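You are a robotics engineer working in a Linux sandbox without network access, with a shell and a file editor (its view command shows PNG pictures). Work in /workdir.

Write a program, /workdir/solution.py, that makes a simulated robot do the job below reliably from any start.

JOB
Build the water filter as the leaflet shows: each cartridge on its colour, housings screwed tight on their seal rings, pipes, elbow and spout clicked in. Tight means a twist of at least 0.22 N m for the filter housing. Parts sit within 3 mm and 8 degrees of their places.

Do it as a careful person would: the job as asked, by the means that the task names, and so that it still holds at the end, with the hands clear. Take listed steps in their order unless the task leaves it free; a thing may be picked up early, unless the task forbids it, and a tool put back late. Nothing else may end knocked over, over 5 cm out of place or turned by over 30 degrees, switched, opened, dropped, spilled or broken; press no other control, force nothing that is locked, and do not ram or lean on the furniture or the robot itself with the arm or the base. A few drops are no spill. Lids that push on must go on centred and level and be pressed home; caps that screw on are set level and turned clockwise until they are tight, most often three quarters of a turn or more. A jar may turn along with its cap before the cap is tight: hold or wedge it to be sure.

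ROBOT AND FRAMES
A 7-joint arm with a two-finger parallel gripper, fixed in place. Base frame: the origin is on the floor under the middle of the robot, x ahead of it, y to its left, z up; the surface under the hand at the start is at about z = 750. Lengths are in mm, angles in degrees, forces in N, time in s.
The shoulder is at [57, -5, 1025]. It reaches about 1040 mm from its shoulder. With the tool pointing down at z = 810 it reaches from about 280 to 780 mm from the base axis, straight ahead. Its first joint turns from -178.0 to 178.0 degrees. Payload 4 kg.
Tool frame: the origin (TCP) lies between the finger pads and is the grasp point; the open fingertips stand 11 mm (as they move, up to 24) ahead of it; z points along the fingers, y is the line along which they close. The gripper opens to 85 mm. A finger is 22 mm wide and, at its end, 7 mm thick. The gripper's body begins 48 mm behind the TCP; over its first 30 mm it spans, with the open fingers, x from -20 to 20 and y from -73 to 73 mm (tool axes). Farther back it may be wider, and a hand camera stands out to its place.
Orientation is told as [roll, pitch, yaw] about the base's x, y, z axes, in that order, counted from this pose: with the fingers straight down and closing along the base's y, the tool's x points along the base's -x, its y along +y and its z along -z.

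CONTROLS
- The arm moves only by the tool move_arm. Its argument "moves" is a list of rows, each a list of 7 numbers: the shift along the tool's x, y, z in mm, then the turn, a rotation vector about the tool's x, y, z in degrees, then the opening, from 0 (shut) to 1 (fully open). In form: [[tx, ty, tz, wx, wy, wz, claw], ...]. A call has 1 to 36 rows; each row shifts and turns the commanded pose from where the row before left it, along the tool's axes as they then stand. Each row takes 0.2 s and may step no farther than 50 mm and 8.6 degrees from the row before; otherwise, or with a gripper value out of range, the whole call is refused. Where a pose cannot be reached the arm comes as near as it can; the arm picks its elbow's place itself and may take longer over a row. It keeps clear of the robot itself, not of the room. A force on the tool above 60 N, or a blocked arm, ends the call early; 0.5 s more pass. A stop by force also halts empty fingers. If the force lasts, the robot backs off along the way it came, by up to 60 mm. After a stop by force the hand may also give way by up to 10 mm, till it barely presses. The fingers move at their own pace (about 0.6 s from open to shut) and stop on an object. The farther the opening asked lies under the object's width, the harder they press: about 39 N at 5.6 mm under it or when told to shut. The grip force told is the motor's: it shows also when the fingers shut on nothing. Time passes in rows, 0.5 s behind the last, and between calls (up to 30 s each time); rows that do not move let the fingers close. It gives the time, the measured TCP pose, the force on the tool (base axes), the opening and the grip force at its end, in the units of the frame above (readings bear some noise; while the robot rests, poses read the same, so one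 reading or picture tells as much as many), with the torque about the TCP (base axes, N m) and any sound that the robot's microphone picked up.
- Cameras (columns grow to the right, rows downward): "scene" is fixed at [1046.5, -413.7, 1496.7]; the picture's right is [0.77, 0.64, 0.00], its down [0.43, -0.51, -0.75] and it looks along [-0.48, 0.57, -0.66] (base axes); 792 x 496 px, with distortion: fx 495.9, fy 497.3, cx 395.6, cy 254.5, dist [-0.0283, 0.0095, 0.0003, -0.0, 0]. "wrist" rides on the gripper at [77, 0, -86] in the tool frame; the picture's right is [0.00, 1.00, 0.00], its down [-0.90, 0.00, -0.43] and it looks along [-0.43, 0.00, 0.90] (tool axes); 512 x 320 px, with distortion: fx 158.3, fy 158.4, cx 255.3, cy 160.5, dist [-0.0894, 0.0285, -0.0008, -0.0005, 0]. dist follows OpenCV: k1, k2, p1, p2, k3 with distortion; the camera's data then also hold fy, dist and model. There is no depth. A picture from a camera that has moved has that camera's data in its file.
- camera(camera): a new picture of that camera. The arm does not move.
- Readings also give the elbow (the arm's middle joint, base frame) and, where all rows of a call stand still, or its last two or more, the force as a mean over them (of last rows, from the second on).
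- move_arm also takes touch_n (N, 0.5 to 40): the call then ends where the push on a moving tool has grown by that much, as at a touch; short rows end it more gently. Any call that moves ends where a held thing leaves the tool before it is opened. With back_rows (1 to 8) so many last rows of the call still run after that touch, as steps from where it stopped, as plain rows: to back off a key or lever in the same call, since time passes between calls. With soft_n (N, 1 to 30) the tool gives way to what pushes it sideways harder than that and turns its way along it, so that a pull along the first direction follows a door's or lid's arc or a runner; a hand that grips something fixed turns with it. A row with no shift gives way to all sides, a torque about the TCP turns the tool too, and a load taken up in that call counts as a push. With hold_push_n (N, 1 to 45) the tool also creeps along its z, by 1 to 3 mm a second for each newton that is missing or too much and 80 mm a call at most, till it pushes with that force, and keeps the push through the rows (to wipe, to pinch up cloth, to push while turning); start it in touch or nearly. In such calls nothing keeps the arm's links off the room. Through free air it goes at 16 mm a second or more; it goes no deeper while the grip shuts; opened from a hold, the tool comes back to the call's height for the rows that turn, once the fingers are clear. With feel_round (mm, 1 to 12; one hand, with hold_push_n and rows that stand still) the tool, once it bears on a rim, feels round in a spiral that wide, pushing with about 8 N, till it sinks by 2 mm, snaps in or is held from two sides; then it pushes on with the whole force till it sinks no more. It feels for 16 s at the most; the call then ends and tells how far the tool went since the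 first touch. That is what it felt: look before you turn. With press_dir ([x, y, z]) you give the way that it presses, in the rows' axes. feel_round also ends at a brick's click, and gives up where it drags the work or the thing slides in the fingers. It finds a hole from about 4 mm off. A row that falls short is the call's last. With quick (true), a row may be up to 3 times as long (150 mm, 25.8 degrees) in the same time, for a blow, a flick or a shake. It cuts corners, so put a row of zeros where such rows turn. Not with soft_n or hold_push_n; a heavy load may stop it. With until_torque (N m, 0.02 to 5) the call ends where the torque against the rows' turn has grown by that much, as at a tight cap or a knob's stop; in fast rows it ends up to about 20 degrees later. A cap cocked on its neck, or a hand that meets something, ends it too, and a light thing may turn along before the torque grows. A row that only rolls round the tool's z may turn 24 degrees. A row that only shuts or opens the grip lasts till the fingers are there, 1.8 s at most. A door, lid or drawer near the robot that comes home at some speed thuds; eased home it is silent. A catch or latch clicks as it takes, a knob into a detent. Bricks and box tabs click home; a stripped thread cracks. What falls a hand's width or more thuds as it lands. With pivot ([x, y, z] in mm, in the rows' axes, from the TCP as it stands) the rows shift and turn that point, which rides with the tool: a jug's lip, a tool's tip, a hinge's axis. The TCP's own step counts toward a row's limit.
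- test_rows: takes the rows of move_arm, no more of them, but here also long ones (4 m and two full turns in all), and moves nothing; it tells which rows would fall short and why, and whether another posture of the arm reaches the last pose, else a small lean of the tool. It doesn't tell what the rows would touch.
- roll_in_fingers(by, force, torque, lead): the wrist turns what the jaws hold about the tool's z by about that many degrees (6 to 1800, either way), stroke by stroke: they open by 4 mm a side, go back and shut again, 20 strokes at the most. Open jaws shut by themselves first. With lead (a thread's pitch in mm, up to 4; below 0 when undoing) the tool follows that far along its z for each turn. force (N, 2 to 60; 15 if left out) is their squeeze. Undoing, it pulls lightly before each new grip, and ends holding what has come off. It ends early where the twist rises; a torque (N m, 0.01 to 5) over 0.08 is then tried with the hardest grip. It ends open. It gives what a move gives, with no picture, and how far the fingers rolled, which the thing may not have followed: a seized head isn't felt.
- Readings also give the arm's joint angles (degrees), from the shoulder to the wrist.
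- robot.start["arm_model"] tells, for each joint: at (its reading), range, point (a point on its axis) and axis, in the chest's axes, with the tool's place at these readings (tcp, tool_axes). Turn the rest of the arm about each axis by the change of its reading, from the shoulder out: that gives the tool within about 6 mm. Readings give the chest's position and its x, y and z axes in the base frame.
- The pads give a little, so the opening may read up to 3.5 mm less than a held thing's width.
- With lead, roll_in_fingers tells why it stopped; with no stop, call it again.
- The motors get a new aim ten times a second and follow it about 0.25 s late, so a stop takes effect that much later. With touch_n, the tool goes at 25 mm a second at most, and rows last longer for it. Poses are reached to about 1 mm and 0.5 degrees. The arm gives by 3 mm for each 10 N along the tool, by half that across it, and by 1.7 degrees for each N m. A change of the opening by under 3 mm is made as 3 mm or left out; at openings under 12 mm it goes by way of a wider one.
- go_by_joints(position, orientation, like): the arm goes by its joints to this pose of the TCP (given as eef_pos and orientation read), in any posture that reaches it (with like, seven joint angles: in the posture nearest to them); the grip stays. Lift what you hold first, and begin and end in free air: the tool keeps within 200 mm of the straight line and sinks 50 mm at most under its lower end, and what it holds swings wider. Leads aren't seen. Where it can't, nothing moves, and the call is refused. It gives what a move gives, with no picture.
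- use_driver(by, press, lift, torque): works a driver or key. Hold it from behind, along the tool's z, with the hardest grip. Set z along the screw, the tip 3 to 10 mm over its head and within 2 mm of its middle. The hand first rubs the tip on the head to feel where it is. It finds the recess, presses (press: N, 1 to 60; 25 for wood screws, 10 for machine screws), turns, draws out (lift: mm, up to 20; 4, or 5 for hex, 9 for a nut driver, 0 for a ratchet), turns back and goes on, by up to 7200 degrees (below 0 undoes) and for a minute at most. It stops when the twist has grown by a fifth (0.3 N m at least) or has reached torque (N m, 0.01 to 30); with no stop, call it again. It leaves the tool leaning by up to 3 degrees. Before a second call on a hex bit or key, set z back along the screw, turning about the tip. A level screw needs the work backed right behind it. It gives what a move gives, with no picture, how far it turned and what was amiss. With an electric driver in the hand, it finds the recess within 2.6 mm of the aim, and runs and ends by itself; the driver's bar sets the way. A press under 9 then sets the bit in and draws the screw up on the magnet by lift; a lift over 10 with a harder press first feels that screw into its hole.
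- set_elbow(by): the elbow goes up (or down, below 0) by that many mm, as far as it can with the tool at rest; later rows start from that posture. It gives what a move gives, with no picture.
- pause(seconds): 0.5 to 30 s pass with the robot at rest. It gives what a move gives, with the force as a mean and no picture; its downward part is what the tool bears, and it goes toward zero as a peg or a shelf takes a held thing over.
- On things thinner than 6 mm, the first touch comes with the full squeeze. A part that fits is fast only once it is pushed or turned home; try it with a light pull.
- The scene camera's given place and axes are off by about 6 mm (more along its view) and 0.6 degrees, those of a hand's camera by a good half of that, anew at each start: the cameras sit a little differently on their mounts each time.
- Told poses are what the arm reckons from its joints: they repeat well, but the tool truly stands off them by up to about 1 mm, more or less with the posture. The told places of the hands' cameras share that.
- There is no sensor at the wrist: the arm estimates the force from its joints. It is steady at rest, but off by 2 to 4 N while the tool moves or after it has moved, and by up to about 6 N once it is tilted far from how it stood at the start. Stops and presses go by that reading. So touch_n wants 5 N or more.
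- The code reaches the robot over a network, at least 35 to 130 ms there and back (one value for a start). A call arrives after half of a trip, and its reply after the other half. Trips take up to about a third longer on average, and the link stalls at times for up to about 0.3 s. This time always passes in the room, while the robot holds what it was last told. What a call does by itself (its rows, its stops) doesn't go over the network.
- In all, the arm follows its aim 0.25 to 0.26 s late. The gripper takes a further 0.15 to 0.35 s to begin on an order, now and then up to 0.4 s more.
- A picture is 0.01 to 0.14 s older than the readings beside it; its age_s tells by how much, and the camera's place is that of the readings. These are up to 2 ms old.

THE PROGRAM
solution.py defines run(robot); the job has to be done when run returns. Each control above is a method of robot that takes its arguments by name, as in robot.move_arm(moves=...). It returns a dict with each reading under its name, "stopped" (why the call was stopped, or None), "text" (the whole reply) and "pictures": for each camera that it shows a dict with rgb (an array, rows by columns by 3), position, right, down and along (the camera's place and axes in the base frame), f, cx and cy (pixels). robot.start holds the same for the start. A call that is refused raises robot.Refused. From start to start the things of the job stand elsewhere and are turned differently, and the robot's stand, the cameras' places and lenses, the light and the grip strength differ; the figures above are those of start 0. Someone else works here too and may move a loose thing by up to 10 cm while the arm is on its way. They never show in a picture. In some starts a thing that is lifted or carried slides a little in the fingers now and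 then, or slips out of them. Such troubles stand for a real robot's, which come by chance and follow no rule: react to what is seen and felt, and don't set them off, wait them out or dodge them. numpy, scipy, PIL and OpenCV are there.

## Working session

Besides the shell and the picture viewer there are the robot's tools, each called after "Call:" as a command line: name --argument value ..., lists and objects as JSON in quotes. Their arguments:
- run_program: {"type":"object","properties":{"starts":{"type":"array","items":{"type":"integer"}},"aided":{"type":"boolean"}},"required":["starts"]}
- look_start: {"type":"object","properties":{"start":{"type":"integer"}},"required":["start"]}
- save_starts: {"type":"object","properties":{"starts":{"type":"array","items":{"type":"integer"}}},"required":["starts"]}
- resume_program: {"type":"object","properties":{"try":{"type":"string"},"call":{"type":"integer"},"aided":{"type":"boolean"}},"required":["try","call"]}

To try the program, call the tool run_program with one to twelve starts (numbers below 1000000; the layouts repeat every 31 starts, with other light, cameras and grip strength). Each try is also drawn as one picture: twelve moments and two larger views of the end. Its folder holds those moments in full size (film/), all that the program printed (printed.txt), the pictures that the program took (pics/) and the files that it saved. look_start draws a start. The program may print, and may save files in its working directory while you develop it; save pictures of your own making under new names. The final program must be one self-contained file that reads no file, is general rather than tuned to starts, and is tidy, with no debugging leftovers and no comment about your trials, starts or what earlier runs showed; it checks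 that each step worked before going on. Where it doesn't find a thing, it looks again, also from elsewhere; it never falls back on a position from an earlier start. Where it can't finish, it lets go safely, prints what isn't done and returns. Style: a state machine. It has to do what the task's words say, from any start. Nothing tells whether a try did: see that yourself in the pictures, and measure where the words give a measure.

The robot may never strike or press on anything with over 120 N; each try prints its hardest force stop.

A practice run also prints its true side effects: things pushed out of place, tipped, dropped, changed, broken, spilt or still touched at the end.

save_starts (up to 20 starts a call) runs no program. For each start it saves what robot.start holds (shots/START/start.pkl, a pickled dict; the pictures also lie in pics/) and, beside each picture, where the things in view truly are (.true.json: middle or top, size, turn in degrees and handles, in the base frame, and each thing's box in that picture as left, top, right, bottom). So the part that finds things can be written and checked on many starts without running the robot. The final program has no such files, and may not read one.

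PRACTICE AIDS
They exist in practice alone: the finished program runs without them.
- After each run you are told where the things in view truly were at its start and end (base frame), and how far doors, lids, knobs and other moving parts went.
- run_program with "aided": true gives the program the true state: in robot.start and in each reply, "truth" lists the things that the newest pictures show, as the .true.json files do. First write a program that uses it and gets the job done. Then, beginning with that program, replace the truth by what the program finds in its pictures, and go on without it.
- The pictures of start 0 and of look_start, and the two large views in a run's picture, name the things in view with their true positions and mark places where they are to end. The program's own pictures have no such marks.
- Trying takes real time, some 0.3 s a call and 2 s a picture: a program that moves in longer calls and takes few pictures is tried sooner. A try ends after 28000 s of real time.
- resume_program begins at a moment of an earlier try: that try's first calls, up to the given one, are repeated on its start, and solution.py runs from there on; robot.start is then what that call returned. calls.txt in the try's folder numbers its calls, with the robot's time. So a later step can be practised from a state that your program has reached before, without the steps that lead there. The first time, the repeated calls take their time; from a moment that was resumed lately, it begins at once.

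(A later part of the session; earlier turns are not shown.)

```bash
cd /workdir; sed -n 288,402p src/k_machine.py; sed -n 235,330p runs/038_start31006/log.txt | cut -c1-170
```

```text
    def unconfused(self, view):
        """The view less the necks if a plain cartridge is held, whose outline is lost on a floor of its colour."""
        plain = self.mover.load.shape in (SEDIMENT, CARBON)
        return view.without([apply(self.scene.base, piece) for piece in NECK_PIECES]) if plain else view

    def fit_load(self, view, grip, slack=None, **options):
        kind, pads = self.mover.carried.kind, view.tool @ shift(0, 0, fingertip(view.width) - 6)
        slack = slack or HELD[kind]
        return fit_pose(kind.shape, view.tool @ grip, [self.unconfused(view)], slack, frame=pads, **options)

    def kept_grip(self, view, grip, certainty):
        """The fit of the part if it still sits as in `grip`; one that strays far from that has no support."""
        fit = self.fit_load(view, grip, reaches=NEAR)
        strayed = np.linalg.norm((fit.pose - view.tool @ grip)[:3, 3]) > 3.5 / certainty ** 2
        return fit._replace(support=0.0) if strayed else fit

    def slid_grip(self, view):
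        """The best fit of the part if it has slid in the fingers: most likely straight down, else by turning."""
        guess, shiny = view.tool @ self.grip, self.mover.carried.kind is SPOUTS
        fits = [self.fit_load(view, self.grip, reaches=NEAR)]
        if not shiny or angle_between(guess[:3, 2], Z) < 45:
            fits += [fit_pose(self.mover.load.shape, raised(guess, -drop), [self.unconfused(view)], FALLEN, NEAR)
                     for drop in (6, 12, 18, 26)]
        if not shiny:
            turned = [self.fit_load(view, self.grip, SLID, nudge=np.array([x, 0, z, 0, tilt, 0]))
                      for x, z, tilt in SLIDES]
            fits += [fit._replace(support=fit.support - 0.15) for fit in turned]
        return max(fits, key=lambda each: each.support)

    def examine_load(self, certainty=0.8):
        """Measure how the part sits in the fingers; a small change is believed if the picture supports it that well.

        A slide must show again from higher up, before another background.
        """
        mover, view = self.mover, self.eye.look()
        mover.require(True)
        fit = self.kept_grip(view, self.grip, certainty)
        slid = self.slid_grip(view) if fit.support < 0.8 else fit
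        if slid.support > max(fit.support + 0.15, SURE):
            grip = inverse(view.tool) @ slid.pose
            mover.lift(30)
            view = self.eye.look()
            fit, again = (self.kept_grip(view, each, certainty) for each in (self.grip, grip))
            if again.support > max(fit.support + 0.1, SURE):
                fit, self.grip = again, inverse(view.tool) @ again.pose
                mover.load = mover.load._replace(pose=self.grip)
        if fit.support > certainty:
            mover.load = mover.load._replace(pose=inverse(view.tool) @ fit.pose)
        mover.carried.pose = view.tool @ mover.load.pose
        return view

    def goal_tool(self):
        place = self.transfer.place
        return place.pose @ (self.step.seating.poise if place.seat else UPRIGHT) @ inverse(self.mover.load.pose)

    def align(self, height, offset=(0, 0)):
        """Look at the part and the base together, and bring the part over its seat at a height above its goal."""
        scene, place = self.scene, self.transfer.place
        fit = scene.refit_base([self.examine_load()])
        if fit.support < 0.22 and fit.sought > 25:
            raise Trouble('the base is no longer where it was')
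        if fit.support > LIKELY:
            moved = place._replace(pose=fit.pose @ inverse(scene.base) @ place.pose)
            self.transfer = self.transfer._replace(place=moved)
            scene.move_base(fit.pose)
        self.check_room()
        sight = bearing(place.pose[:3, 3] - (self.arm.tool @ self.eye.mount)[:3, 3])
        target = shift(apply(turn(Z, sight), (*offset, height))) @ self.goal_tool()
        if not self.arm.move(target, 7, rest=1, touch_n=9):
            self.allow_for_slide()

    def allow_for_slide(self):
        """If the spout meets its socket too soon, it hangs that much lower in the fingers than the picture told."""
        arm, mover, seating = self.arm, self.mover, self.step.seating
        drop = arm.tool[2, 3] - self.goal_tool()[2, 3] - (seating.rim - seating.release)
        mover.require(self.step.kind is SPOUTS and arm.touched and -2 < drop < 18)
        self.grip = inverse(arm.tool) @ raised(arm.tool @ mover.load.pose, -max(drop, 0))
        mover.load = mover.load._replace(pose=self.grip)
        mover.require(arm.rise(3.5, rest=1))

    def check_room(self):
        if self.mover.room().hand_gap(self.goal_tool(), self.arm.width) < -2.5:
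            raise Trouble('the part sits too badly in the fingers')

    def carry(self):
        place = self.transfer.place
        self.examine_load(0.55)
        self.grip = self.mover.load.pose
        self.check_room()
        self.mover.travel(raised(self.goal_tool(), place.rise))
        return State.SEAT if place.seat else State.SET_DOWN

    def set_down(self):
        """Lower the part until it touches, and let it go."""
        arm, mover = self.arm, self.mover
        self.examine_load(0.65)
        goal = self.goal_tool()
        mover.require(arm.move(raised(goal, 8), touch_n=8))
        free = arm.settle()
        arm.sink(goal, free, 3.5, -8)
        arm.unload(free)
        mover.require(True)
        thing = mover.carried
        mover.let_go()
        thing.pose = thing.kind.lying(thing.pose, self.scene.floor(thing.middle))
        return State.SURVEY if thing.kind is BARS else State.LOCATE

    # ------------------------------------------------------------------ seating a part

    def seat(self):
        """Bring the part into its seat and let it go; where it does not go in, try again a little to the side."""
        arm, mover, seating = self.arm, self.mover, self.step.seating
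        rim = seating.rim - seating.release
        if seating is SCREWED_ON:
            self.align(seating.rise - 4)
180|343   view 36
180|343  inhand 0.20/78    [-0.0 -0.0 0.0 0.0 0.0 0.0]
180|343  base 0.84/206 [-0.3, -0.26, -0.06, -0.16, -0.06, 0.11]
181|345    . move 4 {'touch_n': 9} p [626.5 161.3 840.8] F [0.3 0.0 2.3] Mz 0.21 w 19.8 g42   
182|346    . paus 0  p [626.7 161.6 840.7] F [0.5 0.5 2.8] Mz 0.11 w 19.8 g42   
183|346   view 37
183|346  inhand 0.20/79    [-0.0 -0.0 0.0 0.0 0.0 0.0]
183|346  base 0.78/180 [-0.09, -0.11, 0.11, -0.07, -0.04, 0.09]
184|347    . move 2 {'touch_n': 9} p [627.3 161.0 838.2] F [-0.7 0.3 5.9] Mz 0.17 w 19.8 g41   
185|348    . paus 0  p [627.3 161.0 838.2] F [-0.8 0.3 6.2] Mz 0.17 w 19.8 g42   
186|349    . move 3  p [627.1 161.1 835.9] F [-1.7 0.1 6.3] Mz 0.07 w 19.8 g42   
187|351    . move 3  p [627.0 161.1 835.1] F [-3.3 -0.2 9.8] Mz 0.04 w 19.8 g42   
188|352    . move 3  p [627.1 161.0 834.2] F [-2.9 -1.1 13.1] Mz 0.00 w 19.8 g42   
189|353    . move 3  p [626.9 160.9 833.7] F [-1.9 -0.8 15.3] Mz -0.01 w 19.8 g42   
190|354    . move 3  p [626.8 160.5 829.9] F [0.6 -0.1 13.8] Mz 0.03 w 19.8 g42  snap 
191|356    . move 4  p [627.1 160.6 830.0] F [-3.0 -0.9 10.4] Mz 0.06 w 19.8 g42   
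192|357    . move 3  p [627.1 160.6 830.0] F [-0.7 0.1 7.3] Mz 0.06 w 19.8 g42   
193|358    . move 3 {'touch_n': 11} p [625.7 161.1 834.8] F [-2.1 0.3 -7.1] Mz -0.12 w 19.8 g42   
194|359    . paus 0  p [626.5 161.5 836.3] F [-2.8 0.6 -7.3] Mz -0.21 w 19.8 g42   
195|359   view 38
195|359  inhand 0.28/79    [-0.0 -0.0 0.0 0.0 0.0 0.0]
195|359  base 0.68/147 [-1.77, 0.54, 1.2, 0.08, -0.1, 0.05]
196|361    . move 2 {'touch_n': 9} p [627.0 161.5 840.5] F [-3.8 -5.1 2.9] Mz -0.05 w 19.8 g42  pop 
197|362    . paus 0  p [627.0 161.5 840.5] F [-3.7 -5.1 2.9] Mz -0.04 w 19.8 g42   
198|363    . move 3  p [627.0 161.6 840.4] F [-5.2 -5.8 7.2] Mz -0.03 w 19.8 g42   
199|364    . move 3  p [626.8 161.6 838.4] F [-4.5 -4.7 9.1] Mz -0.08 w 19.8 g42   
200|366    . move 3  p [626.7 161.4 835.5] F [-2.9 -3.9 8.1] Mz -0.14 w 19.8 g41   
201|367    . move 3  p [626.8 161.5 834.6] F [-4.8 -6.0 11.5] Mz -0.08 w 19.8 g42   
202|368    . move 3  p [626.8 161.5 834.1] F [-4.1 -5.7 14.3] Mz -0.07 w 19.8 g42   
203|369    . move 4  p [627.2 161.7 834.3] F [-5.0 -5.4 7.3] Mz -0.08 w 19.8 g42   
204|371    . move 3  p [627.1 161.8 834.3] F [-3.2 -4.5 5.3] Mz -0.10 w 19.8 g42   
205|372    . move 2 {'touch_n': 11} p [626.1 164.6 841.9] F [-1.3 0.3 3.7] Mz -0.08 w 19.8 g42   
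206|374    . paus 0  p [626.0 164.5 841.8] F [-1.2 0.5 4.2] Mz -0.11 w 19.8 g41   
207|374   view 39
207|374  inhand 0.20/79    [-0.0 -0.0 0.0 0.0 0.0 0.0]
207|374  base 0.74/188 [0.84, 0.18, -1.3, -0.07, 0.11, 0.01]
208|375    . move 3 {'touch_n': 9} p [626.0 163.9 841.5] F [-2.6 -0.8 4.0] Mz -0.12 w 19.8 g42 stopped in row 3: the force on the tool changed by as much as was asked; th
209|377    . move 2  p [626.6 164.0 845.8] F [-1.7 -0.5 1.8] Mz -0.02 w 19.8 g42   
209|377  SLIDE allowed
210|378    . paus 0  p [626.6 164.0 845.6] F [-1.7 -0.5 1.9] Mz -0.04 w 19.8 g42   
211|379    . move 3  p [626.6 163.9 842.6] F [-1.1 -0.2 1.3] Mz 0.09 w 19.8 g42   
212|381    . move 3  p [626.9 163.9 841.8] F [-1.5 -0.7 4.8] Mz 0.18 w 19.8 g42   
213|382    . move 3  p [626.8 163.8 841.7] F [-1.4 -0.6 8.8] Mz 0.16 w 19.8 g42   
214|383    . move 3  p [626.7 163.7 841.7] F [-2.3 -1.9 13.1] Mz 0.17 w 19.8 g42   
215|384    . move 4  p [627.0 163.9 841.8] F [-1.8 -0.8 6.7] Mz 0.14 w 19.8 g42   
216|386    . move 3  p [627.0 164.0 841.8] F [-0.9 -0.3 4.1] Mz 0.15 w 19.8 g42   
217|387    . move 2 {'touch_n': 11} p [627.4 164.0 850.5] F [-0.1 -2.1 0.6] Mz 0.22 w 19.8 g42   
218|388    . paus 0  p [627.3 164.0 850.1] F [-0.1 -2.2 0.6] Mz 0.21 w 19.8 g42   
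219|388   view 40
219|388  inhand 0.62/97    [-0.0 -0.0 0.0 0.0 0.0 0.0]
219|388  base 0.77/187 [0.74, -0.61, -0.32, 0.05, -0.09, -0.11]
220|389    . move 2 {'touch_n': 9} p [624.4 163.5 845.3] F [0.5 -1.7 0.7] Mz 0.31 w 19.8 g43   
221|390    . paus 0  p [624.4 163.4 845.3] F [0.5 -1.7 0.6] Mz 0.32 w 19.8 g41   
222|392    . move 3  p [624.6 163.5 842.2] F [-1.0 -1.6 1.8] Mz 0.14 w 19.8 g42   
223|393    . move 3  p [624.9 163.4 841.9] F [-2.2 -2.1 6.3] Mz 0.13 w 19.8 g42   
224|394    . move 3  p [624.7 163.3 841.8] F [-0.8 -1.5 9.0] Mz 0.10 w 19.8 g42   
225|395    . move 3  p [624.6 163.2 841.7] F [-1.9 -2.1 13.6] Mz 0.10 w 19.8 g42   
226|397    . move 4  p [624.9 163.4 841.9] F [-3.0 -2.0 7.4] Mz 0.08 w 19.8 g42   
227|398    . move 3  p [623.9 163.1 841.8] F [-1.1 -1.3 3.5] Mz 0.09 w 19.8 g42   
228|399    . move 2 {'touch_n': 11} p [623.6 163.1 850.1] F [-2.4 0.0 2.5] Mz -0.18 w 19.8 g42   
229|400    . paus 0  p [623.6 163.0 849.8] F [-2.4 -0.1 2.5] Mz -0.16 w 19.8 g42   
230|400   view 41
230|400  inhand 0.62/97    [-0.0 -0.0 0.0 0.0 0.0 0.0]
230|400  base 0.78/189 [-0.16, 0.45, 0.21, -0.01, 0.06, -0.06]
231|402    . move 3 {'touch_n': 9} p [628.7 160.7 845.3] F [-2.5 -0.4 1.8] Mz -0.17 w 19.8 g42   
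232|403    . paus 0  p [628.8 160.8 845.5] F [-2.5 -0.4 1.8] Mz -0.14 w 19.8 g42   
233|404    . move 3  p [628.4 161.0 842.4] F [-2.6 -0.2 0.7] Mz -0.15 w 19.8 g42   
234|405    . move 3  p [627.6 161.6 840.5] F [-5.2 -0.0 2.7] Mz -0.13 w 19.8 g41   
235|406    . move 3  p [628.0 161.6 839.1] F [-6.4 -0.8 5.7] Mz -0.07 w 19.8 g42   
236|408    . move 3  p [627.4 161.6 837.5] F [-4.0 0.8 6.7] Mz -0.07 w 19.8 g42   
237|409    . move 3  p [627.4 161.3 835.2] F [-3.3 0.3 7.2] Mz -0.04 w 19.8 g42   
238|410    . move 3  p [627.6 161.4 835.3] F [-3.9 -0.1 5.6] Mz -0.01 w 19.8 g42   
239|411    . move 3  p [627.6 161.5 835.3] F [-2.7 0.5 3.3] Mz -0.07 w 19.8 g42   
240|413    . move 1  p [627.5 161.3 834.2] F [-1.9 0.2 2.1] Mz -0.10 w 39.0 g0   
241|414    . move 4  p [618.8 130.8 866.1] F [0.1 2.2 1.3] Mz -0.06 w 39.0 g0   
241|414 CHECK 0 spout real 546
242|415    . paus 0  p [618.8 131.2 865.9] F [0.0 2.2 1.3] Mz -0.09 w 39.0 g0   
243|415   view 42
244|416    . move 2  p [619.0 131.0 923.9] F [-1.6 0.0 2.6] Mz -0.08 w 39.0 g0   
245|421    . move 22  p [622.2 79.6 994.4] F [0.2 -1.6 2.0] Mz 0.09 w 39.0 g0   
246|423    . paus 0  p [622.0 79.2 994.3] F [0.1 -1.5 2.1] Mz 0.11 w 39.0 g0   
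247|423   view 43
247|423  base 0.90/317 [0.45, 0.1, 0.12, -0.03, 0.01, -0.14]
247|423  atseat 0.69/234 [0.2 -0.2 5.3 -0.8 -1.0 -58.8]
247|423 SWIVEL 0 spout real 555
248|426    . move 1  p [622.0 79.3 994.4] F [-0.2 -1.5 2.4] Mz 0.09 w 28.5 g0   
249|430    . move 20  p [622.9 146.1 925.8] F [-1.1 -1.9 1.5] Mz -0.07 w 28.5 g0   
250|433    . move 4 {'touch_n': 15} p [623.4 145.8 873.5] F [-0.2 -1.1 2.2] Mz 0.06 w 28.5 g0   
251|435    . move 2 {'touch_n': 15} p [627.0 160.6 846.7] F [0.3 -0.6 2.5] Mz 0.09 w 28.5 g0   
252|436    . move 3 {'touch_n': 9} p [629.1 167.1 834.3] F [-2.5 -1.2 2.4] Mz 0.02 w 28.5 g0   
253|438    . move 1  p [629.2 167.0 834.6] F [-2.3 -1.2 2.6] Mz 0.03 w 19.8 g42   
254|438    . move 2  p [629.2 167.0 834.6] F [-2.1 -1.3 2.9] Mz 0.00 w 19.8 g42   
255|441    . move 11 {'touch_n': 15} p [638.8 169.5 835.3] F [-1.7 2.1 5.2] Mz -0.05 w 19.8 g42   
256|443    . move 1  p [638.4 169.5 834.5] F [-1.4 0.8 3.4] Mz -0.04 w 39.0 g0   
257|444    . move 4  p [654.3 153.0 872.9] F [0.6 -3.3 0.0] Mz -0.16 w 39.0 g0   
257|444 CHECK 0 spout real 577
```

```bash
cd /workdir; cat src/f_arm.py | sed -n 85,261p; sed -n 1,108p src/j_move.py
```

```text
        out[:, :3, 3] = wrist + self.hand * out[:, :3, 2]
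        return out


def straight(start, end, step=40.0, angle=7.5):
    """Evenly spaced poses after `start` up to `end`."""
    change = untwist(inverse(start) @ end)
    count = int(max(1, np.ceil(np.linalg.norm(change[:3]) / step), np.ceil(np.linalg.norm(change[3:]) / angle)))
    return [start @ twist(change * k / count) for k in range(1, count + 1)]


def pointing(position, azimuth, lean=0.0):
    """The tool pointing down with its camera toward a bearing, and with its fingers leaning that way."""
    return shift(position) @ turn(Z, azimuth + 180) @ pose(POINTING_DOWN) @ turn(Y, lean)


def raised(T, height):
    return shift(0, 0, height) @ T


def backed(T, distance):
    return T @ shift(0, 0, -distance)


class Arm:
    """Moves the tool through poses and keeps the latest readings.

    `tool` is the measured pose and `aim` the commanded one. At rest in free air the aim is set to the measured pose,
    so that the next move makes up for the arm's standing error.
    """

    # In mm for each newton: to yield to a force from the side; that the arm bends outward under a push.
    GIVE, BEND = 0.12, 0.2

    def __init__(self, robot):
        self.robot = robot
        self.kinematics = Kinematics(robot.start)
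        self.sounds, self.opening, self.borne = '', FULL_WIDTH, 0.0
        self.read(robot.start)

    def read(self, reply, aim=None):
        rotation = Rotation.from_euler('xyz', reply['orientation'], degrees=True).as_matrix()
        self.tool = pose(rotation @ POINTING_DOWN, reply['eef_pos'])
        self.joints = np.array(reply['joint angles'], float)
        self.force = np.array(reply.get('mean force', reply['wrist_force']), float)
        self.torque = np.array(reply['wrist_torque'], float)
        self.width, self.grip_force, self.stopped = reply['grip_width'], reply['gripper_force'], reply['stopped']
        self.aim = self.tool if aim is None or self.stopped else aim
        self.sounds += str(reply.get('heard', ''))

    @property
    def touched(self):
        return 'force' in (self.stopped or '')

    def follow(self, poses, rest=0, **options):
        """Pass through the poses and stand still for some rows; tells whether the tool got there unhindered."""
        angle = 25.0 if options.get('quick') else 8.4
        poses = [T for a, b in zip([self.aim, *poses], poses) for T in straight(a, b, 48, angle)] + poses[-1:] * rest
        while poses:
            chunk, poses = poses[:ROWS_PER_CALL], poses[ROWS_PER_CALL:]
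            rows = [[*untwist(inverse(a) @ b).tolist(), self.opening / FULL_WIDTH]
                    for a, b in zip([self.aim, *chunk], chunk)]
            self.read(self.robot.move_arm(moves=rows, **options), chunk[-1])
            miss = untwist(inverse(chunk[-1]) @ self.tool)
            if self.stopped or np.linalg.norm(miss[:3]) > 10 or np.linalg.norm(miss[3:]) > 4:
                self.aim = self.aim if np.linalg.norm(self.force) > 7 else self.tool
                return False
        return True

    def move(self, target, step=40.0, rest=0, **options):
        arrived = self.follow(straight(self.aim, target, step), rest, **options)
        brushed = self.opening > 0 and 'left the tool' in (self.stopped or '')
        return self.follow(straight(self.aim, target, step), rest, **options) if brushed else arrived

    def rise(self, height, **options):
        return self.move(raised(self.aim, height), **options)

    def set_opening(self, width):
        self.opening = float(np.clip(width, 0, FULL_WIDTH))
        self.follow([self.aim])

    def settle(self):
        """Come to rest in free air; returns the force that is read there."""
        self.read(self.robot.pause(seconds=0.5))
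        self.borne = 0.0
        return self.force

    def step_under(self, load, height, push):
        """Step up or down, yield to the load's sideways part, and make up for the arm's bending under a push."""
        aside = self.GIVE * load * [1, 1, 0] * (abs(load[2]) > 2.5)
        aside += self.BEND * (self.borne - push) * heading(bearing(self.tool[:3, 3]))
        self.borne = push
        self.move(shift(aside + height * Z) @ self.aim, 4, rest=2)

    def unload(self, free):
        """Yield until the tool hardly presses or pulls."""
        for _ in range(4):
            load = self.force - free
            if abs(load[2]) < 3:
                return
            self.step_under(load, 0.5 * (load[2] - 1), 0.0)

    def sink(self, goal, free, firmest, until):
        """Go down in short steps until the tool is so far above the goal or pushes that hard."""
        heard = len(self.sounds)
        for _ in range(24):
            load = self.force - free
            if self.tool[2, 3] - goal[2, 3] < until or load[2] > firmest or 'snap' in self.sounds[heard:]:
                break
            self.step_under(load, -3, load[2] + 2 if load[2] > 2.5 else 0.0)
        return self.tool[2, 3] - goal[2, 3] < until

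    def rock(self, pivot, radius):
        """Circle round and twist a little, to ease what the tool holds into an opening."""
        circle = [about(pivot, shift(radius * heading(angle)) @ turn(Z, 1.5 * heading(2 * angle)[1]))
                  for angle in range(0, 721, 60)]
        self.follow([T @ self.aim for T in circle] + [self.aim], rest=2)

    def go_by_joints(self, target, joints):
        angles = Rotation.from_matrix(target[:3, :3] @ POINTING_DOWN).as_euler('xyz', degrees=True)
        try:
            self.read(self.robot.go_by_joints(position=target[:3, 3].tolist(), orientation=angles.tolist(),
                                              like=joints.tolist()))
        except self.robot.Refused:
            return False
        return not self.stopped


class Eye:
    """The hand camera, with the correction of its mount."""

    def __init__(self, arm):
        self.arm = arm
        self.whites = []
        self.told_mount = inverse(arm.tool) @ View(arm.robot.start['pictures']['wrist'], []).told
        self.correction = np.eye(4)

    @property
    def mount(self):
        return self.told_mount @ self.correction

    def look(self):
        self.arm.settle()
        view = View(self.arm.robot.camera(camera='wrist')['pictures']['wrist'], self.whites)
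        view.width = self.arm.width
        self.place(view)
        return view

    def place(self, view):
        view.pose, view.tool = view.told @ self.correction, view.told @ inverse(self.told_mount)
        mask_hand(view, view.tool, view.width)

    def calibrate(self, views, base):
        """Find the mount's correction and the base's pose together, from views of the base from several sides."""
        slack = np.r_[20, 20, 0.1, 0.05, 0.05, 5, 5, 5, 8, 0.6, 0.6, 0.6, np.tile([0.3] * 3 + [0.04] * 3, len(views))]
        state = np.zeros(len(slack))

        def cameras(state):
            return [view.told @ twist(state[6:12]) @ twist(own) for view, own in zip(views, state[12:].reshape(-1, 6))]

        for reach in (9, 7, 5, 4, 3, 2, 2):
            for view, camera in zip(views, cameras(state)):
                view.pose = camera
            found = [find_edges(view, BASE, base @ twist(state), reach) for view in views]

            def errors(state):
                return np.concatenate([softened(edge_errors(edges, base @ twist(state), camera), reach / 4)
                                       * np.sqrt(edges.weights) * 2
                                       for edges, camera in zip(found, cameras(state))] + [state / slack])

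            state = least_squares(errors, state, max_nfev=5, x_scale=slack).x
        self.correction = twist(state[6:12])
        for view in views:
            self.place(view)
        return base @ twist(state)


# ---------------------------------------------------------------------------------------------- moving about


class Mover:
    """Takes the hand, and the part that it holds, from place to place and looks at things."""

    def __init__(self, arm, eye, scene):
        self.arm, self.eye, self.scene = arm, eye, scene
        self.carried = self.load = None

    def room(self):
        return Room(self.scene, self.arm.kinematics, self.carried)

    def holds(self):
        return self.load is not None and self.arm.width > max(SHUT, self.load.width - 6)

    def require(self, arrived):
        if self.load and not self.holds():
            raise Trouble(f'the {self.carried.kind.name} slipped out of the fingers')
        if not arrived:
            raise Trouble(f'a move ended early: {self.arm.stopped or "out of reach"}')

    def travel(self, target):
        """Rise, swing over at the travelling height and come down to the target."""
        arm, room = self.arm, self.room()
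        step = 25.0 if self.load else 40.0
        high, end = (room.overhead(T, arm.width, self.load) for T in (arm.tool, target))
        solved = arm.kinematics.solve(end)
        if solved is None:
            raise Trouble('the place is out of reach')
        if np.linalg.norm(high[:3, 3] - arm.tool[:3, 3]) > 3:
            self.require(arm.move(high, step) or np.linalg.norm(arm.force) < 15)
        count = int(max(np.abs(solved[0] - arm.joints).max() / 6.5,
                        np.linalg.norm(end[:3, 3] - arm.tool[:3, 3]) / step)) + 1
        shares = np.linspace(0, 1, count + 1)[:, None]
        path = arm.kinematics.forward(arm.joints + shares * (solved[0] - arm.joints))
        offset = untwist(inverse(path[0]) @ arm.tool)
        path = [room.overhead(T @ twist(offset * (1 - share)), arm.width, self.load)
                for T, share in zip(path[1:-1], shares[1:])]
        if not arm.follow(path + [end]):
            self.require(np.linalg.norm(arm.force) < 15)
            high = room.overhead(raised(arm.tool, 50), arm.width, self.load)
            self.require(arm.move(high, step) or np.linalg.norm(arm.force) < 15)
            self.require(arm.go_by_joints(room.overhead(raised(end, 50), arm.width, self.load), solved[0]))
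            self.require(arm.move(end, step))
        if end[2, 3] > target[2, 3] + 0.5:
            self.require(arm.move(target, 15, touch_n=15))
        self.require(True)

    def viewpoint(self, point, height, aside=0.0, azimuth=0.0, leans=(0, 15, 30, 45)):
        """A tool pose whose camera looks down on a point, from a little to its side; as near to that as the arm can."""
        kinematics, radial, room = self.arm.kinematics, bearing(point), self.room()
        for outward, share in product((0, 60, 120), (1, 0.75, 0.5, 0)):
            facing, tools = radial + share * azimuth, []
            for lean in leans:
                tool = pointing((0, 0, 0), facing, lean)
                camera = point + height * (Z - np.tan(np.radians(lean - 8)) * heading(facing))
                camera += aside * heading(radial + 90) + outward * heading(radial)
                tools.append(shift(camera - (tool @ self.eye.mount)[:3, 3]) @ tool)
            for tool in sorted(tools, key=lambda T: max(kinematics.stretch(T), kinematics.span - 10)):
                tool = room.overhead(tool, self.arm.width, self.load)
                if kinematics.solve(tool) is not None:
                    return tool
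        raise Trouble('the place cannot be looked at')

    def look_at(self, point, height=240.0, **options):
        self.travel(self.viewpoint(point, height, **options))
        return self.eye.look()

    def close_on(self, thing, grasp, tool, thinnest=np.inf):
        """Come at a part along the fingers and close them on it; `thinnest` admits a grip on a thinner stretch."""
        arm = self.arm
        self.require(arm.move(backed(tool, 14), 16, touch_n=15))
        self.require(arm.move(tool, 7, rest=1, touch_n=9) or np.linalg.norm((arm.tool - tool)[:3, 3]) < 1.5)
        arm.set_opening(0)
        arm.follow([arm.aim], rest=1)
        if not min(grasp.width, thinnest) - 4.5 < arm.width < grasp.width + 4:
            closed = arm.width
            arm.set_opening(grasp.opening)
            raise Trouble(f'the fingers closed to {closed:.0f} mm, not on the {thing.kind.name}')
        held = inverse(arm.tool) @ thing.pose
        centred = shift(0, -(held @ grasp.pose)[1, 3], 0) @ held
        self.carried, self.load = thing, Load(thing.kind.shape, centred, arm.width)

    def lift(self, height):
        """Lift the part straight up; tells whether it came free, and stops pulling if it holds fast."""
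        arm, free = self.arm, self.arm.force
        stuck = not arm.rise(height, step=5, touch_n=11) and (arm.touched or arm.force[2] < free[2] - 5)
        self.require(True)
        if stuck:
            arm.unload(free)
        return not stuck

    def let_go(self):
        """Open the fingers as far as there is room, and draw them back."""
        arm, room, thing = self.arm, self.room(), self.carried
        skin = apply(self.load.pose, self.load.shape.skin)
        way = [arm.tool, *straight(arm.tool, backed(arm.tool, STAND_OFF), 15)]

        def clear(width):
            own = min(box_distance(finger_boxes(width), skin + [0, 0, back]).min()
                      for back in range(0, int(STAND_OFF), 6))
            return min(own - 2, *(room.hand_gap(T, width) for T in way), 3.0)

        thing.pose = arm.tool @ self.load.pose
        self.carried = self.load = None
        arm.set_opening(max((min(arm.width + play, FULL_WIDTH) for play in (20, 15, 10)), key=clear))
        self.require(arm.move(backed(arm.tool, STAND_OFF), 12))
```

```bash
cd /workdir; grep -n -E "WIPE|FLATTEN|atseat|SHOVE|TROUBLE|not in its|SEAT " runs/038_start301/log.txt | cut -c1-150 | sed -n 1,60p; for r in runs/03[1-8]_start*; do n=$(grep -c " WIPE " $r/log.txt); m=$(grep -c " FLATTEN " $r/log.txt); echo -n "$(basename $r):$n/$m "; done
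```

```text
92:71|130 SEAT 0 pipe real 208
124:96|155  atseat 0.84/171 [-0.1 0.1 1.1 -1.2 -0.0 0.0]
158:119|193 SEAT 1 pipe real 284
191:145|220  atseat 0.71/172 [-0.1 0.2 1.4 -1.0 0.2 0.2]
227:168|269 SEAT 2 elbow real 373
259:193|299  atseat 0.89/138 [-0.1 -0.0 -0.5 -0.8 -1.3 148.8]
279:209|332  atseat 0.94/106 [0.2 0.1 2.4 -1.0 0.5 0.3]
313:231|372 SEAT 3 seal ring real 497
341:252|394  atseat 0.96/164 [-0.4 1.6 12.9 -22.6 -11.1 0.1]
342:252|394 WIPE 3 seal ring real 531
369:276|425  atseat 0.99/179 [-1.8 2.3 9.7 -22.3 -5.0 -0.1]
370:276|425 WIPE 3 seal ring real 578
396:299|455  atseat 0.98/117 [-2.1 2.6 8.6 -22.6 -5.0 -0.1]
397:299|455 WIPE 3 seal ring real 619
424:323|486  atseat 0.98/95 [-2.8 2.6 6.1 -20.1 -11.5 -0.0]
425:323|486 WIPE 3 seal ring real 658
452:347|516  atseat 0.95/95 [-3.1 2.3 5.4 -17.0 -13.1 -0.0]
453:347|516 WIPE 3 seal ring real 697
481:372|546  atseat 0.94/216 [-2.2 3.8 12.0 -22.4 -10.8 -0.0]
482:372|546 PRINT CHECK: the seal ring is not in its seat
525:410|591  atseat 0.96/220 [-1.8 3.7 12.7 -23.3 -11.1 0.0]
539:417|599 SHOVE 3 seal ring real 795
560:432|638 SHOVE 3 seal ring real 836
581:447|678 SHOVE 3 seal ring real 876
602:462|717 SHOVE 3 seal ring real 918
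623:477|757 SHOVE 3 seal ring real 957
644:492|796 SHOVE 3 seal ring real 994
665:507|836 SHOVE 3 seal ring real 1036
686:522|876 SHOVE 3 seal ring real 1077
707:537|916 SHOVE 3 seal ring real 1116
728:552|957 SHOVE 3 seal ring real 1158
749:567|998 SHOVE 3 seal ring real 1200
770:582|1038 SHOVE 3 seal ring real 1252
791:597|1078 SHOVE 3 seal ring real 1301
812:612|1119 SHOVE 3 seal ring real 1348
833:627|1159 SHOVE 3 seal ring real 1400
031_start218:0/0 031_start220:1/0 031_start221:2/0 031_start224:0/0 031_start227:0/0 031_start230:1/1 031_start233:1/1 031_start235:0/0 031_start238:1/0 031_start243:3/0 031_start244:1/0 031_start245:1/0 032_start12470:0/0 032_start24801:0/0 032_start24802:0/0 032_start24805:0/0 032_start24806:2/1 032_start24809:0/0 032_start24812:0/0 032_start24814:0/0 032_start24815:0/0 032_start24817:0/1 032_start24821:0/0 032_start9389:0/0 033_start12432:0/0 033_start12433:0/0 033_start12436:0/0 033_start12445:0/0 033_start12446:0/0 033_start12451:0/0 033_start12457:0/0 033_start12501:0/0 033_start24801:3/1 033_start24802:3/0 033_start24815:3/0 034_start12432:0/0 034_start12433:0/0 034_start12436:0/0 034_start12457:0/0 034_start12501:0/0 034_start27903:0/0 034_start27910:0/0 034_start27917:0/0 034_start27924:0/0 034_start27928:0/0 035_start249:0/0 035_start251:0/1 035_start253:1/0 035_start254:2/1 035_start258:2/0 035_start262:2/2 035_start264:0/0 035_start268:2/0 035_start269:1/0 035_start270:0/0 035_start272:3/0 035_start274:0/0 036_start254:/ 037_start253:0/0 037_start254:2/0 037_start275:0/1 037_start276:0/0 037_start277:2/0 037_start278:3/1 037_start279:0/0 037_start280:1/0 037_start281:0/0 037_start282:0/1 037_start283:3/1 037_start284:2/0 038_start286:3/0 038_start289:0/0 038_start292:0/1 038_start295:1/1 038_start299:4/1 038_start301:5/0 038_start303:4/0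 038_start307:0/1 038_start31005:0/0 038_start31006:0/0 038_start34106:0/0 038_start34112:0/0 grep: runs/036_start254/log.txt: No such file or directory
grep: runs/036_start254/log.txt: No such file or directory
```

```bash
cd /workdir; sed -n 313,482p runs/038_start301/log.txt | grep -v -E "paus|base 0" | cut -c1-130 | sed -n 1,110p; grep -n -B2 -A14 "WIPES\|STRADDLES" src/g_kinds.py | sed -n 1,70p
```

```text
231|372 SEAT 3 seal ring real 497
233|373   view 47
233|373  inhand 0.96/94    [0.0 -0.0 0.1 -0.0 -0.3 -0.1]
233|373  base 1.00/60 [-0.25, -0.01, -0.48, 0.01, 0.25, -0.05]
234|375    . move 3 {'touch_n': 9} p [572.8 458.1 843.6] F [1.1 -0.1 0.2] Mz -0.06 w 6.8 g34   
236|376   view 48
236|376  inhand 0.97/95    [-0.0 -0.0 0.2 -0.1 -0.3 0.1]
236|376  base 1.00/56 [-0.04, -0.14, 0.23, 0.0, -0.08, -0.32]
237|377    . move 2 {'touch_n': 9} p [573.8 459.2 838.6] F [0.9 -0.2 -0.3] Mz 0.07 w 6.5 g34   
239|379    . move 3  p [573.8 459.1 835.4] F [0.1 0.2 0.0] Mz 0.10 w 6.5 g35   
240|380    . move 3  p [573.8 459.5 834.4] F [-0.2 0.3 2.5] Mz 0.05 w 6.8 g34   
241|382    . move 3  p [573.7 459.5 832.3] F [0.6 0.7 3.7] Mz 0.02 w 6.8 g34   
242|383    . move 3  p [573.7 459.4 832.3] F [0.2 1.1 6.4] Mz 0.01 w 6.8 g34   
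243|384    . move 3  p [573.8 459.5 832.3] F [-0.7 -0.0 4.7] Mz 0.04 w 6.8 g34   
244|385    . move 3  p [573.8 459.5 832.3] F [-0.0 0.6 2.5] Mz 0.05 w 6.8 g34   
245|387    . move 1  p [573.7 459.5 830.9] F [0.1 0.7 0.9] Mz 0.04 w 26.8 g0   
246|388    . move 4  p [577.0 457.4 876.3] F [1.5 0.7 -0.9] Mz 0.12 w 26.8 g0   
246|388 CHECK 3 seal ring real 525
248|389   view 49
249|390    . move 2  p [573.8 454.9 925.2] F [0.1 0.4 1.0] Mz 0.06 w 26.8 g0   
250|393    . move 6  p [614.3 345.8 934.3] F [-0.5 0.7 -0.2] Mz -0.03 w 26.8 g0   
252|394   view 50
252|394  atseat 0.96/164 [-0.4 1.6 12.9 -22.6 -11.1 0.1]
252|394 WIPE 3 seal ring real 531
253|397    . move 1  p [614.7 345.2 934.1] F [-0.6 0.7 -0.3] Mz -0.05 w 0.0 g28   
254|398    . move 6  p [591.5 415.4 924.1] F [1.1 0.7 0.0] Mz -0.03 w 0.0 g28   
255|401    . move 3 {'touch_n': 15} p [591.4 415.2 884.5] F [0.3 0.0 0.0] Mz 0.09 w 0.0 g28   
256|403    . move 4 {'touch_n': 9} p [591.2 415.4 839.9] F [0.3 0.3 -0.5] Mz -0.04 w 0.0 g28   
257|404    . move 1  p [591.1 415.4 839.7] F [0.2 0.4 -0.5] Mz -0.05 w 0.0 g28   
259|406    . move 3 {'touch_n': 9} p [590.9 416.0 834.9] F [0.3 0.3 -0.3] Mz 0.07 w 0.0 g28   
260|408    . move 4  p [590.5 414.5 834.4] F [0.6 0.6 0.0] Mz 0.02 w 0.0 g28   
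261|409    . move 3  p [590.3 414.2 831.3] F [0.7 0.2 -0.1] Mz 0.03 w 0.0 g28   
262|410    . move 3  p [590.6 414.2 831.0] F [-0.1 -0.8 3.0] Mz 0.03 w 0.0 g29   
263|411    . move 3  p [590.6 413.9 830.9] F [-0.3 -0.1 5.5] Mz 0.04 w 0.0 g28   
264|413    . move 3  p [590.6 413.8 830.8] F [0.0 0.1 9.1] Mz 0.07 w 0.0 g29   
265|414    . move 4  p [590.7 413.9 830.9] F [0.5 -0.4 4.5] Mz 0.03 w 0.0 g28   
266|415    . move 3  p [590.6 413.8 830.9] F [1.6 0.3 2.7] Mz 0.02 w 0.0 g28   
267|416    . move 3  p [590.7 413.8 830.9] F [0.7 -0.1 2.4] Mz 0.03 w 0.0 g27   
268|417    . move 1  p [590.7 413.8 830.9] F [0.7 -0.2 2.6] Mz 0.03 w 0.0 g28   
269|418    . move 1  p [590.2 413.7 843.9] F [0.3 -0.2 -0.1] Mz 0.15 w 0.0 g28   
270|420    . move 3  p [590.4 413.9 889.3] F [-0.4 1.0 -0.2] Mz -0.02 w 0.0 g28   
270|420 CHECK 3 seal ring real 572
272|421   view 51
273|422    . move 1  p [590.8 412.7 923.5] F [0.3 -0.3 -0.6] Mz 0.12 w 0.0 g28   
274|424    . move 9  p [613.8 344.1 934.2] F [-0.5 1.0 -1.3] Mz 0.05 w 0.0 g28   
276|425   view 52
276|425  atseat 0.99/179 [-1.8 2.3 9.7 -22.3 -5.0 -0.1]
276|425 WIPE 3 seal ring real 578
277|426    . move 1  p [614.1 344.0 934.0] F [-0.6 0.9 -1.1] Mz 0.05 w 0.0 g28   
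278|429    . move 9  p [584.6 418.4 923.7] F [-0.3 0.2 -0.3] Mz 0.12 w 0.0 g28   
279|431    . move 3 {'touch_n': 15} p [584.2 417.9 884.3] F [0.0 0.0 -0.8] Mz 0.07 w 0.0 g28   
280|434    . move 4 {'touch_n': 9} p [583.8 418.2 839.2] F [0.1 0.1 -0.9] Mz 0.00 w 0.0 g28   
281|434    . move 1  p [584.0 417.9 839.9] F [-0.0 0.1 -0.8] Mz 0.01 w 0.0 g29   
283|437    . move 3 {'touch_n': 9} p [584.4 417.4 835.1] F [0.3 -1.7 0.1] Mz 0.00 w 0.0 g28   
284|438    . move 4  p [583.5 416.1 834.4] F [1.0 0.3 0.0] Mz -0.06 w 0.0 g28   
285|439    . move 3  p [583.1 416.0 830.9] F [-0.1 -1.3 1.7] Mz -0.10 w 0.0 g28   
286|441    . move 3  p [582.4 415.9 830.7] F [0.2 -0.8 2.5] Mz -0.11 w 0.0 g28   
287|442    . move 3  p [582.4 415.8 830.5] F [-1.4 -1.3 6.7] Mz -0.12 w 0.0 g28   
288|443    . move 3  p [582.4 415.7 830.4] F [-1.7 -1.9 10.2] Mz -0.19 w 0.0 g28   
289|445    . move 4  p [582.6 415.7 830.5] F [-0.5 -0.5 4.2] Mz -0.16 w 0.0 g28   
290|446    . move 3  p [582.7 415.4 830.6] F [0.1 0.5 2.1] Mz -0.15 w 0.0 g28   
291|447    . move 1  p [583.1 415.3 830.8] F [0.1 0.5 2.2] Mz -0.15 w 0.0 g28   
292|448    . move 1  p [582.5 414.9 844.2] F [-0.2 -0.5 -0.8] Mz -0.11 w 0.0 g28   
293|449    . move 3  p [582.9 414.1 888.9] F [-0.1 0.4 -1.1] Mz 0.03 w 0.0 g28   
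293|449 CHECK 3 seal ring real 613
295|450   view 53
296|451    . move 1  p [581.9 415.1 924.3] F [0.0 -0.7 -2.7] Mz 0.06 w 0.0 g28   
297|454    . move 11  p [612.8 344.5 933.9] F [0.1 0.5 -0.1] Mz 0.05 w 0.0 g28   
299|455   view 54
299|455  atseat 0.98/117 [-2.1 2.6 8.6 -22.6 -5.0 -0.1]
299|455 WIPE 3 seal ring real 619
300|456    . move 1  p [612.9 344.3 933.6] F [0.0 0.4 -0.4] Mz 0.06 w 0.0 g28   
301|459    . move 9  p [584.4 417.6 923.9] F [0.6 -0.4 0.3] Mz 0.11 w 0.0 g28   
302|461    . move 3 {'touch_n': 15} p [584.2 417.9 883.9] F [-0.3 0.7 -0.4] Mz 0.06 w 0.0 g29   
303|463    . move 4 {'touch_n': 9} p [583.7 417.8 838.9] F [0.4 0.6 -0.4] Mz 0.05 w 0.0 g28   
304|464    . move 1  p [583.8 418.0 839.7] F [0.4 0.7 -0.4] Mz 0.05 w 0.0 g28   
306|467    . move 3 {'touch_n': 9} p [584.9 418.3 835.0] F [0.5 0.8 -0.3] Mz -0.04 w 0.0 g27   
307|468    . move 4  p [583.5 415.7 834.3] F [0.5 0.4 -0.2] Mz 0.06 w 0.0 g28   
308|469    . move 3  p [583.6 415.9 831.3] F [0.3 0.7 -0.2] Mz 0.12 w 0.0 g28   
309|470    . move 3  p [583.9 416.2 830.8] F [-0.5 0.4 2.9] Mz 0.08 w 0.0 g28   
310|472    . move 3  p [583.3 415.8 830.6] F [1.1 0.8 5.2] Mz 0.04 w 0.0 g28   
311|473    . move 3  p [583.3 415.8 830.5] F [-0.0 -0.1 9.2] Mz 0.04 w 0.0 g28   
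312|474    . move 4  p [583.3 415.8 830.6] F [0.4 0.7 4.3] Mz 0.06 w 0.0 g28   
313|476    . move 3  p [583.5 416.0 830.7] F [-0.4 0.7 2.7] Mz 0.03 w 0.0 g28   
314|477    . move 3  p [583.1 415.6 830.7] F [1.6 1.3 1.8] Mz -0.03 w 0.0 g28   
315|478    . move 1  p [582.9 415.6 830.7] F [1.8 1.0 2.2] Mz -0.02 w 0.0 g28   
316|478    . move 1  p [582.3 415.9 844.2] F [-0.1 1.3 -0.6] Mz -0.01 w 0.0 g29   
317|480    . move 3  p [582.3 415.4 890.1] F [0.0 0.1 -1.3] Mz 0.17 w 0.0 g28   
317|480 CHECK 3 seal ring real 652
319|481   view 55
320|482    . move 1  p [582.4 415.8 924.9] F [0.1 0.5 -0.7] Mz -0.05 w 0.0 g28   
321|485    . move 11  p [614.6 344.4 933.6] F [1.2 0.5 -1.8] Mz 0.06 w 0.0 g29   
323|486   view 56
323|486  atseat 0.98/95 [-2.8 2.6 6.1 -20.1 -11.5 -0.0]
323|486 WIPE 3 seal ring real 658
324|487    . move 1  p [614.4 344.2 933.5] F [1.1 0.4 -1.5] Mz 0.02 w 0.0 g28   
325|489    . move 6  p [593.3 416.3 923.6] F [0.3 1.3 -1.2] Mz 0.17 w 0.0 g28   
326|491    . move 3 {'touch_n': 15} p [592.6 416.8 884.4] F [0.6 0.4 -0.6] Mz 0.13 w 0.0 g28   
327|494    . move 4 {'touch_n': 9} p [592.8 416.3 839.5] F [-0.1 0.1 0.1] Mz 0.04 w 0.0 g28   
328|495    . move 1  p [592.7 416.5 840.0] F [-0.1 0.1 0.2] Mz 0.04 w 0.0 g28   
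330|497    . move 3 {'touch_n': 9} p [592.7 416.9 835.7] F [0.5 -0.2 0.2] Mz 0.11 w 0.0 g28   
331|498    . move 4  p [592.6 414.7 834.2] F [0.5 0.0 -0.2] Mz -0.06 w 0.0 g28   
332|500    . move 3  p [592.6 414.7 831.1] F [0.3 0.0 -0.1] Mz -0.06 w 0.0 g28   
333|501    . move 3  p [592.8 414.7 830.7] F [-0.4 -0.5 2.7] Mz -0.03 w 0.0 g28   
334|502    . move 3  p [592.7 414.4 830.7] F [0.7 0.9 4.6] Mz -0.12 w 0.0 g28   
335|503    . move 3  p [592.7 414.6 830.6] F [-0.4 -1.0 8.6] Mz -0.14 w 0.0 g28   
336|504    . move 3  p [592.7 414.9 830.5] F [0.1 -0.0 12.0] Mz -0.14 w 0.0 g28   
337|506    . move 4  p [592.8 415.1 830.6] F [-0.7 -0.7 6.5] Mz -0.13 w 0.0 g28   
338|507    . move 3  p [592.8 415.1 830.7] F [0.6 0.3 2.8] Mz -0.14 w 0.0 g28   
339|508    . move 1  p [592.8 415.1 830.7] F [0.5 0.3 2.8] Mz -0.15 w 0.0 g28   
155-
156-# Ways to press on a ring that stands high on its +x side: round the neck, and outside the neck's rim.
157:STRADDLES = [push for line in (0, 30, -30, 60, -60, 90)
158-             for push in prods(49.5, (0, 0, 5), line, play=14.5, cost=abs(line) / 30)]
159:WIPES = ([Grasp(about((25.2, 0, 16), turn(Y, -lean)) @ push.pose, 0, 0, cost, 1.0)
160-          for lean, cost in ((18, 0), (12, 3)) for push in prods(0, (32.2, 0, 16), 0, [0])]
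161-         + prods(0, (32.2, 0, 16), 0, (0, 10, -10, 20, -20), cost=6)
162-         + prods(0, (25.6, 0, 16), 90, (10, -10), cost=6) + prods(0, (26.3, 0, 16), 90, (20, -20), cost=6))
163-
164-
```

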